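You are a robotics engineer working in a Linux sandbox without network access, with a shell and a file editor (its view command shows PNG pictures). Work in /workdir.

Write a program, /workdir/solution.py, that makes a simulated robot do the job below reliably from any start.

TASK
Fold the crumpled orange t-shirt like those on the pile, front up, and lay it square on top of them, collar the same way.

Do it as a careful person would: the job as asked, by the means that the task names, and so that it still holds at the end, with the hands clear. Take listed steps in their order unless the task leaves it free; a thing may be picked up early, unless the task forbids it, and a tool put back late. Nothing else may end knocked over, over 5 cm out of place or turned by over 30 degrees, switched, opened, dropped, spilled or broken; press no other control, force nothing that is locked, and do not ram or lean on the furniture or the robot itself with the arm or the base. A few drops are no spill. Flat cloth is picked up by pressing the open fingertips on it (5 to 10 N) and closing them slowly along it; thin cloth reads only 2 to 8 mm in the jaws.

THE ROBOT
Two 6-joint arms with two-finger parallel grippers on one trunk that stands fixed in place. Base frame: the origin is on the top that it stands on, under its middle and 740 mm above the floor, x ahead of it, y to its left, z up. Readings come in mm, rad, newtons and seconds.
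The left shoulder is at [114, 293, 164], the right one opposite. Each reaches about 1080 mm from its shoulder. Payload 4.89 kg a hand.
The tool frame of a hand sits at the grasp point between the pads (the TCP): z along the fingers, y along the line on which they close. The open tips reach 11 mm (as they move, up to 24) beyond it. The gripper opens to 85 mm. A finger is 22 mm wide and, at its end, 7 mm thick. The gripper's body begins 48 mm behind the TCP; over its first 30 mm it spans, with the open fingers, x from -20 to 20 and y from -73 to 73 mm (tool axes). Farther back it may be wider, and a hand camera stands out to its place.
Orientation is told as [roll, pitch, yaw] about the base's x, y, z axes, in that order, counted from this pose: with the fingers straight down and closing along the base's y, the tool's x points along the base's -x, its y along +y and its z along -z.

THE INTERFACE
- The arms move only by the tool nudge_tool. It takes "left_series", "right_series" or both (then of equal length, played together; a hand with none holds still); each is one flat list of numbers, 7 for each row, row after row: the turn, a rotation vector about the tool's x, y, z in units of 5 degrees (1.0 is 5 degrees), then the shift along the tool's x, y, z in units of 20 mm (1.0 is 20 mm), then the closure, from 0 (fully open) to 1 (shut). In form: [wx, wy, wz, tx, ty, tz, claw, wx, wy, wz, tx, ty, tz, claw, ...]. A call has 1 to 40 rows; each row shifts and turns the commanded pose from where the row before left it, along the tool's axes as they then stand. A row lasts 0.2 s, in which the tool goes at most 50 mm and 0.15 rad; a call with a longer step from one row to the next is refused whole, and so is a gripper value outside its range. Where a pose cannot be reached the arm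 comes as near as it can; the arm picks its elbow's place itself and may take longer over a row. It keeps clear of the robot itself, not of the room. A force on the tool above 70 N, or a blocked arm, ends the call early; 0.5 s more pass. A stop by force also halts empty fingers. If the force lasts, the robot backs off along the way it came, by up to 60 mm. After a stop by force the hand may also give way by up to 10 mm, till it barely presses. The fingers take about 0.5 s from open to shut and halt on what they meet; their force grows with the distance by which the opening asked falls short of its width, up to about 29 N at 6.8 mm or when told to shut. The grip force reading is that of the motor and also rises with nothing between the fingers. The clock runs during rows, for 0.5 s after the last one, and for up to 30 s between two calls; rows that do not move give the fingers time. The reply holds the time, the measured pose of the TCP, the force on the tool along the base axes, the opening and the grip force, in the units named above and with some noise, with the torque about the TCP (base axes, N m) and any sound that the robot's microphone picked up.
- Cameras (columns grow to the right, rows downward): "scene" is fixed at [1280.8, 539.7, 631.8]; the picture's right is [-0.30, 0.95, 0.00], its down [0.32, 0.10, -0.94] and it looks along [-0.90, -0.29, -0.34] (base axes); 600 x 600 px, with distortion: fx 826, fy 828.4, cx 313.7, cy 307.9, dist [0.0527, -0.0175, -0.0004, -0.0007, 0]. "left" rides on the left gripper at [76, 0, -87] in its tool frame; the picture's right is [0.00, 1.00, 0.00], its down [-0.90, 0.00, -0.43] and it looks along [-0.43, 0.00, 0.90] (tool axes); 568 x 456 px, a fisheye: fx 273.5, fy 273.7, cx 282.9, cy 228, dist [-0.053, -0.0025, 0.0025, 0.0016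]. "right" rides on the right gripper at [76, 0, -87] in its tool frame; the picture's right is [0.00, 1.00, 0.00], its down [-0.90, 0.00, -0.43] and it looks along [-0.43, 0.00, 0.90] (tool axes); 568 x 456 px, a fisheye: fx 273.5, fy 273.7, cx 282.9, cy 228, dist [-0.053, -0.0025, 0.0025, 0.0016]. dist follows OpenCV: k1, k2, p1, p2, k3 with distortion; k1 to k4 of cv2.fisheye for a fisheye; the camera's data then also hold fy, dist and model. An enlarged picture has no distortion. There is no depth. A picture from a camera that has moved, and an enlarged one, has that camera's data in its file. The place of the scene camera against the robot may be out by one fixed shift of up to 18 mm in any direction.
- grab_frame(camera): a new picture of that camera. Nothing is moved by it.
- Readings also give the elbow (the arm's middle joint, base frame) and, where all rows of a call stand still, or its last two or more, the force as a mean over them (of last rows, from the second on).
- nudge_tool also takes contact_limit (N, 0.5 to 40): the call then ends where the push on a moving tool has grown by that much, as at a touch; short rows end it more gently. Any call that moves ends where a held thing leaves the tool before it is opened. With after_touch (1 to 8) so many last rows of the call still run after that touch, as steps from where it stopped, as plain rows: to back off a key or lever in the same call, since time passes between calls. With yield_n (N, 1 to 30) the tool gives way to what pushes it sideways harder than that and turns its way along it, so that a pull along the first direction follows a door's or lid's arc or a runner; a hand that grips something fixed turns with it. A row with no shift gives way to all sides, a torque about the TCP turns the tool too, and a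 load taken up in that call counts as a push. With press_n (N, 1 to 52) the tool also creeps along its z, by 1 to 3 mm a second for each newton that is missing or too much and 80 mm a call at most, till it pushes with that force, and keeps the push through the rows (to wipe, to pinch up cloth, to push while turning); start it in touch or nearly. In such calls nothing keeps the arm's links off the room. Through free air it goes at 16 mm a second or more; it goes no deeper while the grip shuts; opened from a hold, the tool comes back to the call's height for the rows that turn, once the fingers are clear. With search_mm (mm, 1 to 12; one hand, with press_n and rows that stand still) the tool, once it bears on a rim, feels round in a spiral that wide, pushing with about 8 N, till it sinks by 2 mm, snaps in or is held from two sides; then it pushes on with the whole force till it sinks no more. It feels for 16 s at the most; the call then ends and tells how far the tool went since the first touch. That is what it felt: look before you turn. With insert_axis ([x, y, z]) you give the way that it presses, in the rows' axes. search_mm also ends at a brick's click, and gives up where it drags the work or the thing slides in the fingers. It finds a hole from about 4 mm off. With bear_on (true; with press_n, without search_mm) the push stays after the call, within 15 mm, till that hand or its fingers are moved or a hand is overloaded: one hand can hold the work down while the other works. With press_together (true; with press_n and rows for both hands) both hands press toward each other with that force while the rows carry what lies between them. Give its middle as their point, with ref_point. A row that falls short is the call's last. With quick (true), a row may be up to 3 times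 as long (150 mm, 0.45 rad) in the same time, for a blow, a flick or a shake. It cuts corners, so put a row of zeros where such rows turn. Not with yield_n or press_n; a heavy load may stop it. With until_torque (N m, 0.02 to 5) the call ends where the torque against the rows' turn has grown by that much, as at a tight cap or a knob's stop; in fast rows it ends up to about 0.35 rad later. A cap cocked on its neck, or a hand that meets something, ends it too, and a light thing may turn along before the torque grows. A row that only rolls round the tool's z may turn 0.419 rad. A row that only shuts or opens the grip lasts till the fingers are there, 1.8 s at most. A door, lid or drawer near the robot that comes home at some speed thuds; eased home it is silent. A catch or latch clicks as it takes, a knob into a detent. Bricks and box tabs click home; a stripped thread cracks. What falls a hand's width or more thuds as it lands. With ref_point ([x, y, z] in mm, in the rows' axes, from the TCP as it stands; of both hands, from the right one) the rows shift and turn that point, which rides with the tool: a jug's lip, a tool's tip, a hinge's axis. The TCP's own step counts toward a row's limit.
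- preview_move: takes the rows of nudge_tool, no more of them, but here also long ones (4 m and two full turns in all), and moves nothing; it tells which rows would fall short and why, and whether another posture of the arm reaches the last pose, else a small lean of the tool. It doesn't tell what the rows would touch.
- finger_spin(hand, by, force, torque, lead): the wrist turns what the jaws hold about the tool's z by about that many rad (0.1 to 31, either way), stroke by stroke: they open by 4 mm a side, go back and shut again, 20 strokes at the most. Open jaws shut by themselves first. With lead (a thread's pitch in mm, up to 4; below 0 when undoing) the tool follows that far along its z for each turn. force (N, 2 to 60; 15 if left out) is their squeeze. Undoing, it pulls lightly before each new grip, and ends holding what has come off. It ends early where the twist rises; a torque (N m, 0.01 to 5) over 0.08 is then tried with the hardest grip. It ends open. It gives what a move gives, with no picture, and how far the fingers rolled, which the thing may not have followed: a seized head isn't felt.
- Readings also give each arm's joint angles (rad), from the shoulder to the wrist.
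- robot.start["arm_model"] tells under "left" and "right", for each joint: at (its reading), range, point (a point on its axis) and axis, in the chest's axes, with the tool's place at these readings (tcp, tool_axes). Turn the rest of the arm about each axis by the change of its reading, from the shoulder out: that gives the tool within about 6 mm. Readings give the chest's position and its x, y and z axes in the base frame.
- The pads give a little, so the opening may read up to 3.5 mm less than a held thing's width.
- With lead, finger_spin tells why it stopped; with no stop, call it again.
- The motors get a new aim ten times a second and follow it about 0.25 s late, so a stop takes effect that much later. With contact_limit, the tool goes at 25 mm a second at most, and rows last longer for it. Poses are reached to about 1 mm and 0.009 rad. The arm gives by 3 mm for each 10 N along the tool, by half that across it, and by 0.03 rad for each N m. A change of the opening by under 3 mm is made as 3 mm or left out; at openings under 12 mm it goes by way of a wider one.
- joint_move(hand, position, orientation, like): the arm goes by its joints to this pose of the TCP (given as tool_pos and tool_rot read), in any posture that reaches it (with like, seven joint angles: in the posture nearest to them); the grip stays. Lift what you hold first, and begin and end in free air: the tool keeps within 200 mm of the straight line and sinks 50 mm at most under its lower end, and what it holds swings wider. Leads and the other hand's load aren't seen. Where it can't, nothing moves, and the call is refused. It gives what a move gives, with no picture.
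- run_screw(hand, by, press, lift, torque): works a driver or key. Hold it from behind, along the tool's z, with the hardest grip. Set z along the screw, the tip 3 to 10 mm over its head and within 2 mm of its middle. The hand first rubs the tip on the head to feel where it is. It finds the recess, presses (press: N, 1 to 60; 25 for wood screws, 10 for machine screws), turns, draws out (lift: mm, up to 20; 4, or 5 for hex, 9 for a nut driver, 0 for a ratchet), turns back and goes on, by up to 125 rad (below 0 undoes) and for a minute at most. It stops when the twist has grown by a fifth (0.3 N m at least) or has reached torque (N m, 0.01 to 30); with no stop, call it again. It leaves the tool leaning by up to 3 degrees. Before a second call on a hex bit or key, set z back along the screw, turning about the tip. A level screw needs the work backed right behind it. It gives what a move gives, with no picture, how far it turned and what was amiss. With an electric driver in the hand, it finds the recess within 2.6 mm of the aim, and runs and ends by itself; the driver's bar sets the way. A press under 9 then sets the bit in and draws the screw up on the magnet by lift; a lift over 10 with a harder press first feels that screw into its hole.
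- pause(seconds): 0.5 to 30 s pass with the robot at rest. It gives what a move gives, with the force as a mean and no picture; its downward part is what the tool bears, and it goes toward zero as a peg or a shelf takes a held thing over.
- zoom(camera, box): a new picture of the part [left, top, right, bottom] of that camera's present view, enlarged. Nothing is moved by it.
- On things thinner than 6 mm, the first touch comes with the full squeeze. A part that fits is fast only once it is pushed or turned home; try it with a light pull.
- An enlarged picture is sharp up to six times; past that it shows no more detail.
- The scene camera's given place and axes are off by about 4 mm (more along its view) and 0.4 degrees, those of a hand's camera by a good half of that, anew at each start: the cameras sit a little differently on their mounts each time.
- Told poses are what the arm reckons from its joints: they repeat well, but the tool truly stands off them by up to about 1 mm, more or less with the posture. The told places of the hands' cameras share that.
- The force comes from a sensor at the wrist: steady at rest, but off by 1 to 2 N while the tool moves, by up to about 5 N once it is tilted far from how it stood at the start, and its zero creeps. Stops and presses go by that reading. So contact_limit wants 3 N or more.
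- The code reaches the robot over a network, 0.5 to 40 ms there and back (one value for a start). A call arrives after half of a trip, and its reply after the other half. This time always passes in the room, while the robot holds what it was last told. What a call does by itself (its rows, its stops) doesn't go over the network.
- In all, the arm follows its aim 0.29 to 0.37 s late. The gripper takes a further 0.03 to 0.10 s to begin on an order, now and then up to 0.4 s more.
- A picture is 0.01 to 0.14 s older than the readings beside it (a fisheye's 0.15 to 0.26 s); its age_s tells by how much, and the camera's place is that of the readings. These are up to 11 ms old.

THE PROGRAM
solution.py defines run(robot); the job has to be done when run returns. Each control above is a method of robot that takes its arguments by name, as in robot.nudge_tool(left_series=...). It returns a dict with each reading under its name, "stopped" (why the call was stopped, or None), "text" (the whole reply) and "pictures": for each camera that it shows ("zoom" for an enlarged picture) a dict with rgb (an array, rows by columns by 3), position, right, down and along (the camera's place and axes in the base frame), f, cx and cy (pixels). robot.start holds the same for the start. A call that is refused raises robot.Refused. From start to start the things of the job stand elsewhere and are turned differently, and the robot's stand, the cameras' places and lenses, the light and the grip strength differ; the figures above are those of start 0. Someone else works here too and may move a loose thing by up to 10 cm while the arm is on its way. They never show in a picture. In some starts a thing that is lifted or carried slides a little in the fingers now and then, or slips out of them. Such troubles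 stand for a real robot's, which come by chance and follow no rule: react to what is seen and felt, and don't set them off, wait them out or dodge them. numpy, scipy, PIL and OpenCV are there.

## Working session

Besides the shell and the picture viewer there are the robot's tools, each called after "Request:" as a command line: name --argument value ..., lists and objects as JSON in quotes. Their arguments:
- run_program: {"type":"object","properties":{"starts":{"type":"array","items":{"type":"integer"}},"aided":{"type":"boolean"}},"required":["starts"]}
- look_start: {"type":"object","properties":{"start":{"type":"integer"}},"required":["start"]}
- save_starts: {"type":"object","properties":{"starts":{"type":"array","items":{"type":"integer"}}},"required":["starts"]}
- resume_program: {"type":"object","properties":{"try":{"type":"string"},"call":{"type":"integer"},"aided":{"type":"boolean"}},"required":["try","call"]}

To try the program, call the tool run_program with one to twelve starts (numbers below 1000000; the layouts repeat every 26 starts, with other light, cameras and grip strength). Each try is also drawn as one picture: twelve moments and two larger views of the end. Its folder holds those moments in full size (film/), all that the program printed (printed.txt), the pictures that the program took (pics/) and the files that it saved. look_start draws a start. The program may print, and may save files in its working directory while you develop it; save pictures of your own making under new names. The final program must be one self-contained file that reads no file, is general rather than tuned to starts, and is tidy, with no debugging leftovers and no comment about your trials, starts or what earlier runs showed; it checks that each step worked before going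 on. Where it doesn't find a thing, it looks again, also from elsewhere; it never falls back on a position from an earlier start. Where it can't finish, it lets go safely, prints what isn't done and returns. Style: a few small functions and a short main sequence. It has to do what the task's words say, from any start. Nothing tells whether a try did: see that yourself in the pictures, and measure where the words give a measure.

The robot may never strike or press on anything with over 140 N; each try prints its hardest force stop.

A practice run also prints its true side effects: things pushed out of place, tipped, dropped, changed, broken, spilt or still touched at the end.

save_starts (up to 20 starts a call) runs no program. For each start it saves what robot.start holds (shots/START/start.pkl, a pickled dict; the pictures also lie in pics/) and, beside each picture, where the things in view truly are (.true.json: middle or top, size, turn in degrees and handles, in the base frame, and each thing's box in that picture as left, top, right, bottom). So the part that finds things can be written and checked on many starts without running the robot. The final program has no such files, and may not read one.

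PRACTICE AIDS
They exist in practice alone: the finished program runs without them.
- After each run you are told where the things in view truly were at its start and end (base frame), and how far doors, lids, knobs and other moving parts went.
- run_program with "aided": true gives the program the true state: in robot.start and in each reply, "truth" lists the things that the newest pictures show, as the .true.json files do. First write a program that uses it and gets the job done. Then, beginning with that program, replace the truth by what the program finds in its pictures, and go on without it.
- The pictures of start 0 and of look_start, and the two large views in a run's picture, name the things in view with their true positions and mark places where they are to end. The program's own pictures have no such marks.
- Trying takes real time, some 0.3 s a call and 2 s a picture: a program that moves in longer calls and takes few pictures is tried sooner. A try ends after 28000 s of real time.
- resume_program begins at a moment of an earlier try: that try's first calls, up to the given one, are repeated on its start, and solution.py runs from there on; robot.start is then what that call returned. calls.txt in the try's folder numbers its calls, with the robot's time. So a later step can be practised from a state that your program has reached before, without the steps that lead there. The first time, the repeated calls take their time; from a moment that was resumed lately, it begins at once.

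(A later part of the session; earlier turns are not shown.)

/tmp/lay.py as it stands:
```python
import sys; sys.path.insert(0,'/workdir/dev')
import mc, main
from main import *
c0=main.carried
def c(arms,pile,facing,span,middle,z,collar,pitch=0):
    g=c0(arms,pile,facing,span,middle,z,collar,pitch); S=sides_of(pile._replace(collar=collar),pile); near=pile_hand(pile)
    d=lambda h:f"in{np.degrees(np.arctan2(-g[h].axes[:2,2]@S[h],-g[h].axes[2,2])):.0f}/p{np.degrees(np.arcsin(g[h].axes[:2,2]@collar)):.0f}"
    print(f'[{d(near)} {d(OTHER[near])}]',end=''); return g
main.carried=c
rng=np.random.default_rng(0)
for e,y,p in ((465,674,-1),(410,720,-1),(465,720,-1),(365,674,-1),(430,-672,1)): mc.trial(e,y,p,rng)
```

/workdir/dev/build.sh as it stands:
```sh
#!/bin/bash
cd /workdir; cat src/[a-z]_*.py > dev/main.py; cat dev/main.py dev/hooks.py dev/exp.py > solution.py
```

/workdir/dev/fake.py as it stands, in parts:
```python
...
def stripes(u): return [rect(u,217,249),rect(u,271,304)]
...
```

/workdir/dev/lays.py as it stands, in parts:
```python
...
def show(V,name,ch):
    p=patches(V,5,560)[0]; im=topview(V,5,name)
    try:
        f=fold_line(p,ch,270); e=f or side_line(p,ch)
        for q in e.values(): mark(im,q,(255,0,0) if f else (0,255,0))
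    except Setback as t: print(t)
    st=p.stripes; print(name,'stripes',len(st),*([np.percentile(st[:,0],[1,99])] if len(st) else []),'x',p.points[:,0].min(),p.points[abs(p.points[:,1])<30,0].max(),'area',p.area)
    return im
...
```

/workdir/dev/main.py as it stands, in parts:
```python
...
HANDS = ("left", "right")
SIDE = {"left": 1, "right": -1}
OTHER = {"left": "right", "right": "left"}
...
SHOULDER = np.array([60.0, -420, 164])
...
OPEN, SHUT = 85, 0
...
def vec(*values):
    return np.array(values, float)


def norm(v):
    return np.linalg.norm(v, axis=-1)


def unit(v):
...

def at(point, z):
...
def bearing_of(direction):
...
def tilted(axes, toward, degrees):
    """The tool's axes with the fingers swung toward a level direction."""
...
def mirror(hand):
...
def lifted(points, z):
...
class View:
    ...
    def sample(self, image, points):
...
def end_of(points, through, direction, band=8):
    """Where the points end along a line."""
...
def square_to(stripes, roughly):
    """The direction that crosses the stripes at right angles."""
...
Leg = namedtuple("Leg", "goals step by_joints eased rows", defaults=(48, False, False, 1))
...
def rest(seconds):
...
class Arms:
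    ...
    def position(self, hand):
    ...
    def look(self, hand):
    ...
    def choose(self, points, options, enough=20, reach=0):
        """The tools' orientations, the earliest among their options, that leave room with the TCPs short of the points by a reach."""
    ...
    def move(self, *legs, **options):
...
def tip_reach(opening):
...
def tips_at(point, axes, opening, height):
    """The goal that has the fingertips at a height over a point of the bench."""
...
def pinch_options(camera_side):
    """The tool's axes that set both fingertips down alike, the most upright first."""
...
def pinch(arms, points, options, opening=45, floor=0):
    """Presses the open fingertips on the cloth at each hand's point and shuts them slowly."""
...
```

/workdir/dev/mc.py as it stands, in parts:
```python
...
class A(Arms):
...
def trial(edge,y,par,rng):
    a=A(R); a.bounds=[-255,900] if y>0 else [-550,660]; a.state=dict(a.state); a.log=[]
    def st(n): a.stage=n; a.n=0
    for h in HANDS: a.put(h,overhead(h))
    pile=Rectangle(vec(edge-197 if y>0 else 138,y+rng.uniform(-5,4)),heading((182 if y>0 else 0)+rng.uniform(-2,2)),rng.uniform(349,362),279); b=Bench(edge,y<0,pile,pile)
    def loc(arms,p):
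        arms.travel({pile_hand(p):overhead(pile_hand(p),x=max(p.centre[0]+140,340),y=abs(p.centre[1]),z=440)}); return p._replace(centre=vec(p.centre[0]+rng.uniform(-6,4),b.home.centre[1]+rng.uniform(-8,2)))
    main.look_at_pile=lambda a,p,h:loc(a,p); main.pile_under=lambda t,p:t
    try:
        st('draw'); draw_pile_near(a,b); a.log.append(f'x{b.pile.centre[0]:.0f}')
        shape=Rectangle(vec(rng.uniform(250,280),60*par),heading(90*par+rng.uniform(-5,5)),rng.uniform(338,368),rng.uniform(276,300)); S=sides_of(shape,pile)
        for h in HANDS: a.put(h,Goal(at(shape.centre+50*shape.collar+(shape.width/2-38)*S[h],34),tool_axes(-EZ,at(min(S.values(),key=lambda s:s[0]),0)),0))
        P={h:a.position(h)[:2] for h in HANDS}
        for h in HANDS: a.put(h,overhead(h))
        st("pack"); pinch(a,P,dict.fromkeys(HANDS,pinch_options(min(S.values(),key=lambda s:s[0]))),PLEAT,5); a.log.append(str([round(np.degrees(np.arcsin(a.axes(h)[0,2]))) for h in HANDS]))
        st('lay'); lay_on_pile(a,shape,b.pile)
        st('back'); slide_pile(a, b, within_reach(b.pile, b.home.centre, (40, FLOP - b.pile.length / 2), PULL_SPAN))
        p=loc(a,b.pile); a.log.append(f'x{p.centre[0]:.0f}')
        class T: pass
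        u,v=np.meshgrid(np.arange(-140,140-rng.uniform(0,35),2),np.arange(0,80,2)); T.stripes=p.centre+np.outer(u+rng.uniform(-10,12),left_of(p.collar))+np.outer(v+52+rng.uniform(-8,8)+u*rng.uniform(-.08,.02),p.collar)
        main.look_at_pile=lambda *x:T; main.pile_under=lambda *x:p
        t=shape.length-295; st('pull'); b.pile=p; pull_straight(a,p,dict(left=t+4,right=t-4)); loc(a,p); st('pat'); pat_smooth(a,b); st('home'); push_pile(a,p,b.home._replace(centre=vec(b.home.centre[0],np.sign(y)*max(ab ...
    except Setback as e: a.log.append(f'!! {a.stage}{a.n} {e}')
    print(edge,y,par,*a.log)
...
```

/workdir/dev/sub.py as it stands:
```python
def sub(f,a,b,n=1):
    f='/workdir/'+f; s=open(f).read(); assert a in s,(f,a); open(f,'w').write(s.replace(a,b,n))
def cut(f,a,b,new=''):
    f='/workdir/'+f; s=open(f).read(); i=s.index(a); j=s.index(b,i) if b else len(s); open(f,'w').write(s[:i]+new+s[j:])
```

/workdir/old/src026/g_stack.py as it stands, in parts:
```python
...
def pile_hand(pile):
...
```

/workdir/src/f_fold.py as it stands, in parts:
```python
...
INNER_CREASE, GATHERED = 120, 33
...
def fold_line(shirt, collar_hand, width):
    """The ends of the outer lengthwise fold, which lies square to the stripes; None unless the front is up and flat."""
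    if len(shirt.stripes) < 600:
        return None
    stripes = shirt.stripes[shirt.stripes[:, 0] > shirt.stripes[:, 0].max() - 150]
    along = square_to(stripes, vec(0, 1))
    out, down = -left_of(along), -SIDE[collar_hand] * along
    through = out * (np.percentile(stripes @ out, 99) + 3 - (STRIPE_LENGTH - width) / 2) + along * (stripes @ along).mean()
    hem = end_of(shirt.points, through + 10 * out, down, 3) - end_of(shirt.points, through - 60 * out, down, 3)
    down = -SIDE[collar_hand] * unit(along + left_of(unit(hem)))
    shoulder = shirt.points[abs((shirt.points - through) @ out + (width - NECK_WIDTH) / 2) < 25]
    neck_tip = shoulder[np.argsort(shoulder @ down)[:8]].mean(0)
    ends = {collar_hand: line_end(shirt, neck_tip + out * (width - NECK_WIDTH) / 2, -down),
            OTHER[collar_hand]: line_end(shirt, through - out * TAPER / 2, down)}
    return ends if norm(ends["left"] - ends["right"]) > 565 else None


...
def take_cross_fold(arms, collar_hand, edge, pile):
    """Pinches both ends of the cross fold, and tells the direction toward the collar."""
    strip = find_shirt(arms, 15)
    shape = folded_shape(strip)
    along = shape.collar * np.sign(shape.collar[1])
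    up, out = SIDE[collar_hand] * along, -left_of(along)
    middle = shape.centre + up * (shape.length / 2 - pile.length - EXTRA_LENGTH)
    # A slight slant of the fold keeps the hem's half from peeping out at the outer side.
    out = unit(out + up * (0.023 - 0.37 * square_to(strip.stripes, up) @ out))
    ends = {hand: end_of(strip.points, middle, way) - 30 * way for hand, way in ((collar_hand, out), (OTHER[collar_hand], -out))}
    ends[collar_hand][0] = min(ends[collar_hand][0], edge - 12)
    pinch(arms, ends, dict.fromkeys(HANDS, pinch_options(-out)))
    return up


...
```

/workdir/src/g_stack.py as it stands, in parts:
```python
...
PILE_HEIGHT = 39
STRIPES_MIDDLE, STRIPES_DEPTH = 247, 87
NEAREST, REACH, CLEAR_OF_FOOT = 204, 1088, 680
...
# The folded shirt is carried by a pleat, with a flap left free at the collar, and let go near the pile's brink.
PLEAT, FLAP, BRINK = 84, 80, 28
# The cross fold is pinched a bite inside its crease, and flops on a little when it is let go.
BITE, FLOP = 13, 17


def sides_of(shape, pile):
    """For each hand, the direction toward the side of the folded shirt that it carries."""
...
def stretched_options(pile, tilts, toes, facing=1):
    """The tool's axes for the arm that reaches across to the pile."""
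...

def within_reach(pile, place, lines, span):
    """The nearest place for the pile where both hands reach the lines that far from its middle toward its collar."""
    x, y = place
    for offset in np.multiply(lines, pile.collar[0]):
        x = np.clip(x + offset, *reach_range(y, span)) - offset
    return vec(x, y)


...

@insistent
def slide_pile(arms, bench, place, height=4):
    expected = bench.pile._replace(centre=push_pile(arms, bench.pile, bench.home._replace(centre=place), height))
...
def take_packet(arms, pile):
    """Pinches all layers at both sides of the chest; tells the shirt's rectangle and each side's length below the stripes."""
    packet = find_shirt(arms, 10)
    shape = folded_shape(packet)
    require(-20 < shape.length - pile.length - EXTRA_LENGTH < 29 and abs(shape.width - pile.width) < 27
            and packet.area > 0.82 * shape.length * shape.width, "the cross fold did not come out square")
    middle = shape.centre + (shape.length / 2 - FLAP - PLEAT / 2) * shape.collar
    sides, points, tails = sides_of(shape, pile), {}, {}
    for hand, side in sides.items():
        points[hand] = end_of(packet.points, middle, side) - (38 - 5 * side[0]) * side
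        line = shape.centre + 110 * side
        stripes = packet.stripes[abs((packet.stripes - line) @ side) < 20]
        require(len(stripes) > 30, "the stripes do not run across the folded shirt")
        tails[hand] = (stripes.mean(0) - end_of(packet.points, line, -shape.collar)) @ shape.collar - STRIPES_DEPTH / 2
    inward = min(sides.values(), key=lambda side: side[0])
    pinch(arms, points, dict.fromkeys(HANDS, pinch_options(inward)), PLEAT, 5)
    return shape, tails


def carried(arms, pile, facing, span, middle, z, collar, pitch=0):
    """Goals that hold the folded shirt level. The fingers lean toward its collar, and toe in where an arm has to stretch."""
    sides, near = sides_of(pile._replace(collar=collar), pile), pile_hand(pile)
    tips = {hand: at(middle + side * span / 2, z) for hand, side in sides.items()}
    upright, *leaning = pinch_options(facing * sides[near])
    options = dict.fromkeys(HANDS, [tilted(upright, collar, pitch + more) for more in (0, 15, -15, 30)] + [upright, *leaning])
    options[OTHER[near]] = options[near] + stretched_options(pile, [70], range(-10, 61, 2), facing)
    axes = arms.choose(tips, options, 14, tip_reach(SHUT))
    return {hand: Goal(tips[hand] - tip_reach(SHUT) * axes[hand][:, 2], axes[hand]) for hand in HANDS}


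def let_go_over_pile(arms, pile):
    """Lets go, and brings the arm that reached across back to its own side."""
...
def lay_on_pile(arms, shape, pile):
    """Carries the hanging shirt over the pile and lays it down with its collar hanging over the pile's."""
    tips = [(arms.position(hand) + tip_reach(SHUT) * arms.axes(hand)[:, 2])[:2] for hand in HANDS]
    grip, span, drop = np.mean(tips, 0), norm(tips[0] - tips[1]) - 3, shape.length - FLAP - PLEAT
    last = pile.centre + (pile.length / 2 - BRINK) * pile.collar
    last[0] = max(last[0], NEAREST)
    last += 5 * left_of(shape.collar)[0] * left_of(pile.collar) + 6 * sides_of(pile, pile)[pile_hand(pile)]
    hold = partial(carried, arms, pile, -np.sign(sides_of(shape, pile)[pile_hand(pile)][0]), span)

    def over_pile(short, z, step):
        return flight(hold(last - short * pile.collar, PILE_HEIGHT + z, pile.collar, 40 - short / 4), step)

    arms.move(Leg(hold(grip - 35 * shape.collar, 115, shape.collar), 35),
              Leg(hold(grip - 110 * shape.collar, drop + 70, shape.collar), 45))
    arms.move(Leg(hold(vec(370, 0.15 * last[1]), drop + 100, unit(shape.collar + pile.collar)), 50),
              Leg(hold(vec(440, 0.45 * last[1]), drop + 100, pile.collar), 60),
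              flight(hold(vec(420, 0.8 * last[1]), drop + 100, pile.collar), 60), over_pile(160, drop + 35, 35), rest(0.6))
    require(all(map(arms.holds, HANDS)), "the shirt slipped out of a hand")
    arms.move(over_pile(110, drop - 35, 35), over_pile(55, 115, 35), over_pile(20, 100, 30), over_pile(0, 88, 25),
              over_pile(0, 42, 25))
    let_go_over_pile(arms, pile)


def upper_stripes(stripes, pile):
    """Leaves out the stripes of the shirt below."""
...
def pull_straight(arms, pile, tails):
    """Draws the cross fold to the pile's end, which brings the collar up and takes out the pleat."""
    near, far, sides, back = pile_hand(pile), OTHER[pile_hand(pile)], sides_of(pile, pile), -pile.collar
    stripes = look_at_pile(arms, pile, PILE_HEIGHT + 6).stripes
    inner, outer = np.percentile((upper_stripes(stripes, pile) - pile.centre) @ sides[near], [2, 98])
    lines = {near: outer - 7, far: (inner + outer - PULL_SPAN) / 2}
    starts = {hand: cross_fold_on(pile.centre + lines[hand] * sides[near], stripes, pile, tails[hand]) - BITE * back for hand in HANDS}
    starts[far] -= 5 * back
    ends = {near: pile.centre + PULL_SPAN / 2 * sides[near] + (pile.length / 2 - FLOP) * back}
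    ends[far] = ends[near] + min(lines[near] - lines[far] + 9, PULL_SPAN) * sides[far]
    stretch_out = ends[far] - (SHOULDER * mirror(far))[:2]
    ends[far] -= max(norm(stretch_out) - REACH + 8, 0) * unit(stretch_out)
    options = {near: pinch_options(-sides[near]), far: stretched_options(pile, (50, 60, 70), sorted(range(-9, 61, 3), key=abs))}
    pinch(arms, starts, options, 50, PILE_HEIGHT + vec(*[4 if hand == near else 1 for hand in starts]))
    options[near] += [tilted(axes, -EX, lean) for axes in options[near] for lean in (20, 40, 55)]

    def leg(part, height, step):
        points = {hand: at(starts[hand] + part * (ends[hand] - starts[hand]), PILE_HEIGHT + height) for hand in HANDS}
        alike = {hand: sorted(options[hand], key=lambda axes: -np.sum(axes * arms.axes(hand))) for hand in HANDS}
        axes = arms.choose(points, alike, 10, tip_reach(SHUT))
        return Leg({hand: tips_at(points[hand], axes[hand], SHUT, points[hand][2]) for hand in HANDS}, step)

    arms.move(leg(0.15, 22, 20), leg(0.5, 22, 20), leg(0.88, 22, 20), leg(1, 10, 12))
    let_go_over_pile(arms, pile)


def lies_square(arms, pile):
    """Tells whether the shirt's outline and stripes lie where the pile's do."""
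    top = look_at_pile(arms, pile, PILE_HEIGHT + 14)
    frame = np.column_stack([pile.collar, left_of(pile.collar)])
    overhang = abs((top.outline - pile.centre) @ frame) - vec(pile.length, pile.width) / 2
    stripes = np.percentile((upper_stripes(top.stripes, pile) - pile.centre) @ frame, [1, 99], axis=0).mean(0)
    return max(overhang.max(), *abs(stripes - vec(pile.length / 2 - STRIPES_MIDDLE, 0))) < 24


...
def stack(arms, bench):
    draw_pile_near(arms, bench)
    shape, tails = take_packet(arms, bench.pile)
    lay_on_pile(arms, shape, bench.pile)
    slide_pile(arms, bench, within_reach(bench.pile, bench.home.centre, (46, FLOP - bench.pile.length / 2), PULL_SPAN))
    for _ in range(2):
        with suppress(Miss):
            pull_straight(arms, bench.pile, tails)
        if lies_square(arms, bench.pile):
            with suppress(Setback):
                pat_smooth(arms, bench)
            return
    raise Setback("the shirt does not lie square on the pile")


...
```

View /workdir/view/a.png

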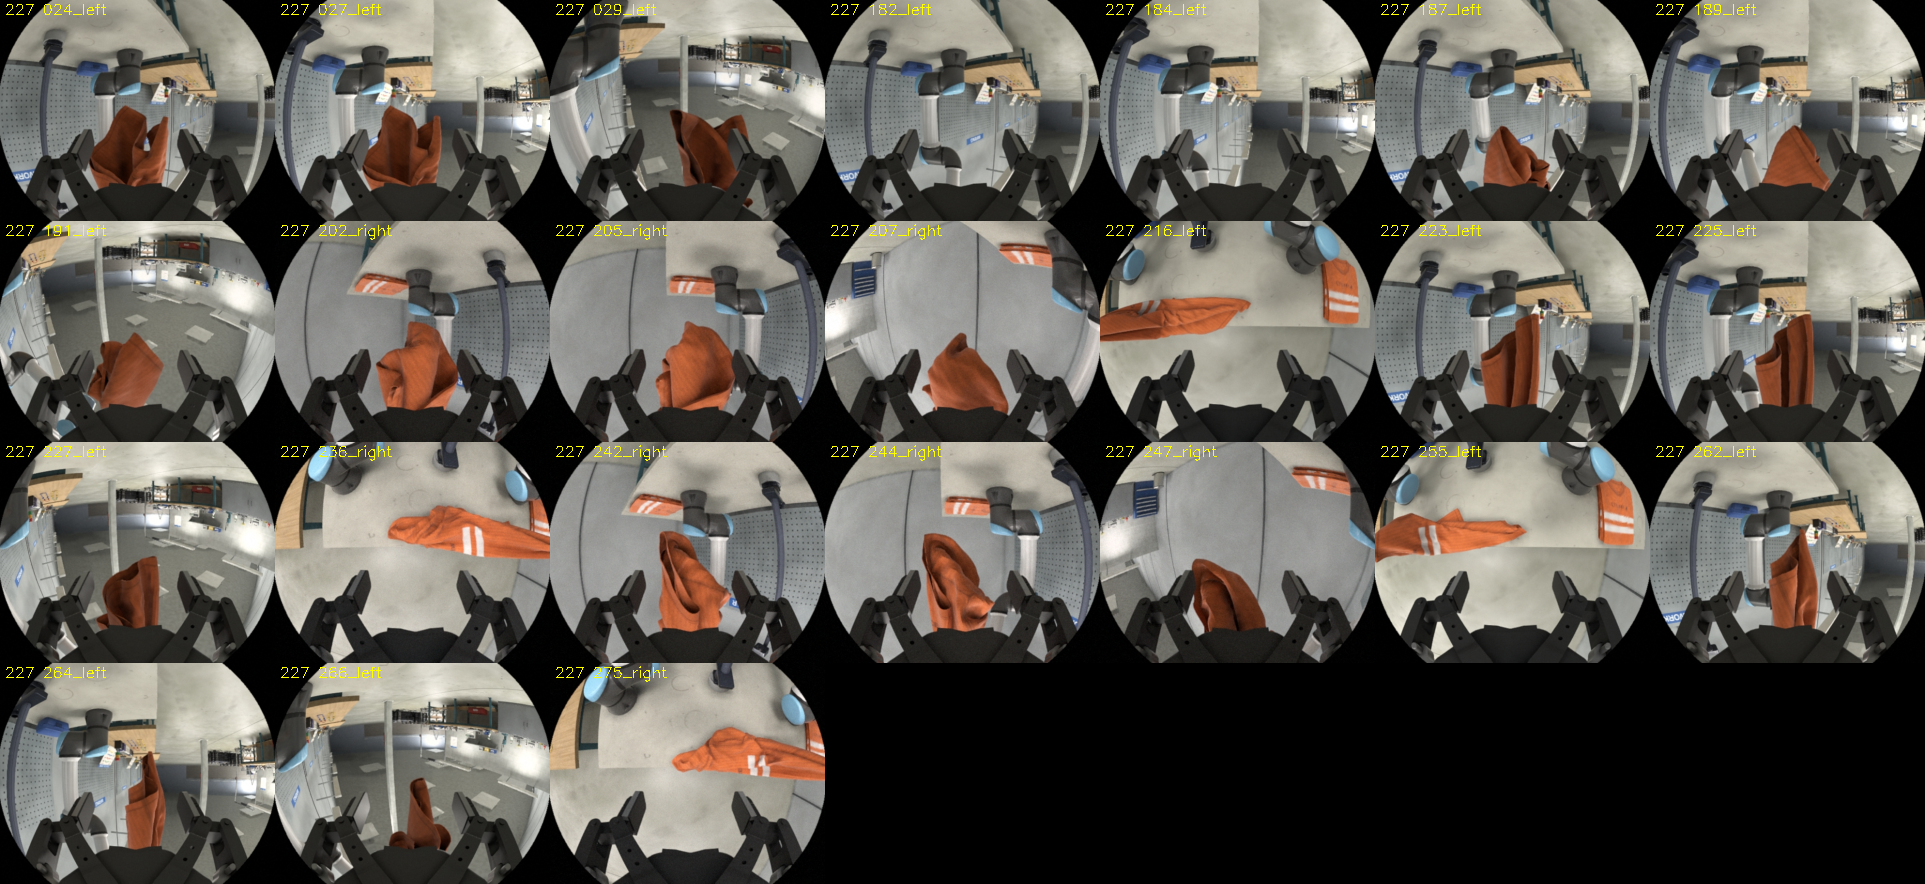

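```bash
cd /workdir && cat > /tmp/e3.py <<'E'
import sys; sys.path.insert(0,'/workdir/dev')
from sub import sub,cut
sub('src/f_fold.py','    if len(shirt.stripes) < 600:\n','    if np.sum(shirt.stripes[:, 0] > INNER_CREASE + 70) < 800:\n')
sub('src/f_fold.py','''from peeping out at the outer side.
    out = unit(out + up * (0.023 - 0.37''','''from peeping out at the sides.
    out = unit(out + up * (0.023 + 0.006 * SIDE[collar_hand] - 0.37''')
sub('src/g_stack.py','''PLEAT, FLAP, BRINK = 84, 80, 28
''','''PLEAT, FLAP, BRINK = 84, 80, 28
# The hand that reaches across to the pile ends up nearly level; it toes in from the outset, so as to twist its side less.
TOE_IN = 30
''')
cut('src/g_stack.py','    sides, points, tails = sides_of(shape, pile), {}, {}','        line = shape.centre + 110','''    sides, far, points, tails = sides_of(shape, pile), OTHER[pile_hand(pile)], {}, {}
    for hand, side in sides.items():
        points[hand] = end_of(packet.points, middle, side) - (38 - 5 * side[0] + 4 * (hand == far)) * side
''')
sub('src/g_stack.py','''    inward = min(sides.values(), key=lambda side: side[0])
    pinch(arms, points, dict.fromkeys(HANDS, pinch_options(inward)), PLEAT, 5)
''','''    options = dict.fromkeys(HANDS, pinch_options(min(sides.values(), key=lambda side: side[0])))
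    options[far] = [tilted(options[far][0], -sides[far], toe) for toe in range(TOE_IN, -TOE_IN, -10)]
    pinch(arms, points, options, PLEAT, 5)
''')
sub('src/g_stack.py','''    options[OTHER[near]] = options[near] + stretched_options(pile, [70], range(-10, 61, 2), facing)
''','''    options[OTHER[near]] = ([tilted(options[near][0], sides[near], toe) for toe in (TOE_IN, TOE_IN / 2)] + options[near]
                            + stretched_options(pile, [70], range(-10, 61, 2), facing))
''')
sub('src/g_stack.py','''@insistent
def pull_straight(''','''def gap_to_stripes(view, point, collar, inward):
    """How far ahead of a held corner the stripes begin; None if they do not show."""
    ahead, aside = np.arange(10, 130), np.arange(20, 50, 3)
    points = lifted(point + ahead[:, None, None] * collar + aside[:, None] * inward, PILE_HEIGHT + 26)
    white = ndi.binary_opening(view.sample(~view.orange, points).mean(1) > 0.5, np.ones(18))
    return ahead[white.argmax()] if white.any() else None


@insistent
def pull_straight(''')
cut('src/g_stack.py','    stretch_out = ends[far]','    options = {near: pinch_options(-sides[near]), far:','')
cut('src/g_stack.py','    def leg(part, height, step):','def lies_square(','''    def leg(part, height, step):
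        points = {hand: at(reachable(hand, starts[hand] + part * (ends[hand] - starts[hand])), PILE_HEIGHT + height) for hand in HANDS}
        alike = {hand: sorted(options[hand], key=lambda axes: -np.sum(axes * arms.axes(hand))) for hand in HANDS}
        axes = arms.choose(points, alike, 10, tip_reach(SHUT))
        return Leg({hand: tips_at(points[hand], axes[hand], SHUT, points[hand][2]) for hand in HANDS}, step)

    arms.move(leg(0.15, 22, 20), leg(0.45, 22, 20), leg(0.72, 22, 20), rest(0.2))
    # The hands take up unequal amounts of cloth, so each goes on by what its camera shows.
    for hand, side in sides.items():
        distance = gap_to_stripes(arms.look(hand), fingertips(arms, hand), pile.collar, -side)
        if distance:
            ends[hand] += np.clip(distance - 3 - 0.6 * np.mean([*tails.values()]), -32, 14) * back
    arms.move(leg(0.9, 22, 20), leg(1, 10, 12))
    let_go_over_pile(arms, pile)


''')
sub('src/g_stack.py','def within_reach(','''def reachable(hand, point):
    """The nearest point that the outstretched arm reaches."""
    offset = point - (SHOULDER * mirror(hand))[:2]
    return point - max(norm(offset) - REACH + 8, 0) * unit(offset)


def fingertips(arms, hand):
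    return (arms.position(hand) + tip_reach(SHUT) * arms.axes(hand)[:, 2])[:2]


def within_reach(''')
sub('src/g_stack.py','[(arms.position(hand) + tip_reach(SHUT) * arms.axes(hand)[:, 2])[:2] for hand in HANDS]','[fingertips(arms, hand) for hand in HANDS]')
sub('src/g_stack.py','    starts[far] -= 5 * back\n','    starts[far] = reachable(far, starts[far] - 5 * back)\n')
sub('src/g_stack.py','''    stripes = np.percentile((upper_stripes(top.stripes, pile) - pile.centre) @ frame, [1, 99], axis=0).mean(0)
    return max(overhang.max(), *abs(stripes - vec(pile.length / 2 - STRIPES_MIDDLE, 0))) < 24
''','''    stripes = (upper_stripes(top.stripes, pile) - pile.centre) @ frame
    offset = np.percentile(stripes, [1, 99], axis=0).mean(0) - vec(pile.length / 2 - STRIPES_MIDDLE, 0)
    return max(overhang.max(), *abs(offset)) < 24 and abs(bearing_of(square_to(stripes, vec(1, 0)))) < 8
''')
sub('src/g_stack.py','(46, FLOP','(42, FLOP')
E
python /tmp/e3.py && bash dev/build.sh && python - <<'E'
s=open('dev/mc.py').read()
s=s.replace("main.look_at_pile=lambda *x:T;","main.gap_to_stripes=lambda *x:rng.uniform(15,75); a.look=lambda h:None; main.look_at_pile=lambda *x:T;")
s=s.replace("""st("pack"); pinch(a,P,dict.fromkeys(HANDS,pinch_options(min(S.values(),key=lambda s:s[0]))),PLEAT,5)""","""st("pack"); O=dict.fromkeys(HANDS,pinch_options(min(S.values(),key=lambda s:s[0]))); far=OTHER[pile_hand(pile)]; O[far]=[tilted(O[far][0],-S[far],t) for t in range(TOE_IN,-TOE_IN,-10)]; pinch(a,P,O,PLEAT,5)""")
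s=s.replace("rng.uniform(338,368),rng.uniform(276,300)","rng.uniform(360,388),rng.uniform(266,286)").replace("rng.uniform(250,280),60*par","rng.uniform(240,272),rng.uniform(20,58)*par").replace("shape.centre+50*shape.collar","shape.centre+66*shape.collar").replace("(40, FLOP","(42, FLOP")
open('dev/mc.py','w').write(s)
E
python /tmp/lay.py | sed 's/in-0/in0/g; s/p-0/p0/g'; timeout 400 python dev/mc.py | cut -c1-200
```

```text
[in0/p0 in30/p0][in0/p0 in30/p0][in0/p0 in30/p0][in0/p0 in30/p0][in0/p0 in30/p0][in0/p0 in70/p-9][in-10/p0 in40/p0][in0/p26 in69/p14][in0/p35 in68/p25][in0/p55 in67/p29][in0/p40 in67/p29]465 674 -1 draw0:286@29/29,5 x369 [0, -30] lay2:-0@5/13,18 x274
[in0/p0 in30/p0][in0/p0 in30/p0][in0/p0 in30/p0][in0/p0 in30/p0][in0/p0 in40/p0][in0/p0 in70/p-4][in0/p12 in70/p7][in0/p26 in68/p22][in0/p65 in67/p27][in0/p70 in67/p29][in0/p70 in67/p27]410 720 -1 x318 [0, -30] lay2:3@10/12,13 x246
[in0/p0 in30/p0][in0/p0 in30/p0][in0/p0 in30/p0][in0/p0 in30/p0][in0/p0 in40/p0][in0/p0 in70/p-9][in0/p12 in70/p4][in0/p26 in69/p17][in0/p35 in68/p27][in0/p40 in66/p32][in0/p40 in68/p27]465 720 -1 x361 [0, -30] x264
[in0/p0 in30/p0][in0/p0 in30/p0][in0/p0 in30/p0][in0/p0 in30/p0][in0/p0 in30/p0][in0/p0 in70/p-11][in-10/p0 in40/p0][in0/p41 in69/p15][in0/p50 in65/p36][in0/p55 in62/p43][in0/p55 in66/p34]365 674 -1 draw0:299@31/31,5 x323 [0, -30] lay2:1@5/13,30 x275
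[in0/p0 in15/p0][in0/p0 in30/p0][in0/p0 in30/p0][in0/p0 in30/p0][in0/p0 in30/p0][in0/p15 in70/p-4][in0/p12 in70/p6][in0/p26 in70/p8][in0/p35 in70/p8][in0/p40 in70/p8][in0/p40 in70/p-6]430 -672 1 x343 [0, 0] back0:136@6/21,-5 x386 pull3:8@4/4,48 pull4:5@4/9,49
465 674 -1 draw0:286@29/29,5 x369 [0, -30] lay2:-0@5/13,18 x274
465 674 -1 draw0:284@29/29,3 x373 [0, -30] lay2:4@5/14,14 x264
465 674 -1 draw0:283@29/29,2 x375 [0, -30] x266
465 674 1 draw0:283@29/29,2 x370 pack0:0@4/10,25 [0, 10] lay2:5@5/14,12 x274
465 674 1 draw0:284@29/29,3 x379 [0, 10] lay2:6@5/12,12 x272
465 674 1 x369 [0, 20] x271
410 724 -1 x318 [0, -30] lay2:2@10/12,14 lay3:8@1/8,14 x251
410 724 -1 x315 [0, -30] x249 pull0:1@11/14,20 pull1:10@1/6,17
410 724 -1 x321 pack0:9@4/10,38 [0, -30] lay1:8@21/24,10 lay2:4@10/12,14 lay3:9@1/8,14 x247
410 724 1 x316 [0, 10] !! lay1 a place is out of reach
410 724 1 x318 [0, 10] lay2:2@10/12,9 x256
410 724 1 x322 [0, 10] lay2:1@10/12,10 x248 pull0:2@11/14,20 pull1:10@1/6,17
465 724 -1 x360 pack0:6@5/11,53 [0, -30] right joint -14 20/24 [371.69 611.76 300.51] [1.09 1.37 0.1  2.68 1.28 3.03] between -6@21 !! lay1 an arm has no room for a move
465 724 -1 x360 [0, -30] lay2:7@10/12,14 x248 pull0:-16@11/14,17 pull1:-7@1/6,14 pull2:3@1/9,16
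465 724 1 x362 [0, 10] !! lay1 a place is out of reach
465 724 1 x363 [0, 10] lay2:3@11/13,9 x261 pull0:-10@11/14,22 pull1:-2@1/6,19 pull2:8@1/9,22
430 -677 -1 draw0:293@36/36,5 x342 [-30, 0] lay2:12@1/11,5 lay3:127@7/9,5 x380 pull2:10@2/8,36 pull3:8@4/5,52 pull4:5@4/9,51
430 -677 -1 x331 [-30, 0] x384 pull3:8@3/5,61 pull4:7@4/9,35
430 -677 1 x337 [30, 0] !! lay2 a place is out of reach
430 -677 1 draw0:294@36/36,6 x335 [30, 0] lay2:13@2/12,4 lay3:101@7/9,4 x383 pull3:7@2/4,65 pull4:7@5/9,60
365 674 -1 draw0:300@31/31,5 x315 pack0:5@4/10,49 [0, -30] x263
365 674 1 draw0:300@31/31,5 x316 [0, 10] lay2:-3@5/13,12 x262
315 724 -1 x272 [0, -30] lay2:5@10/12,14 x249 pull0:-3@11/14,15 pull1:7@1/6,12
315 724 1 x272 [0, 10] lay2:2@9/11,5 lay3:7@1/8,13 x271
```

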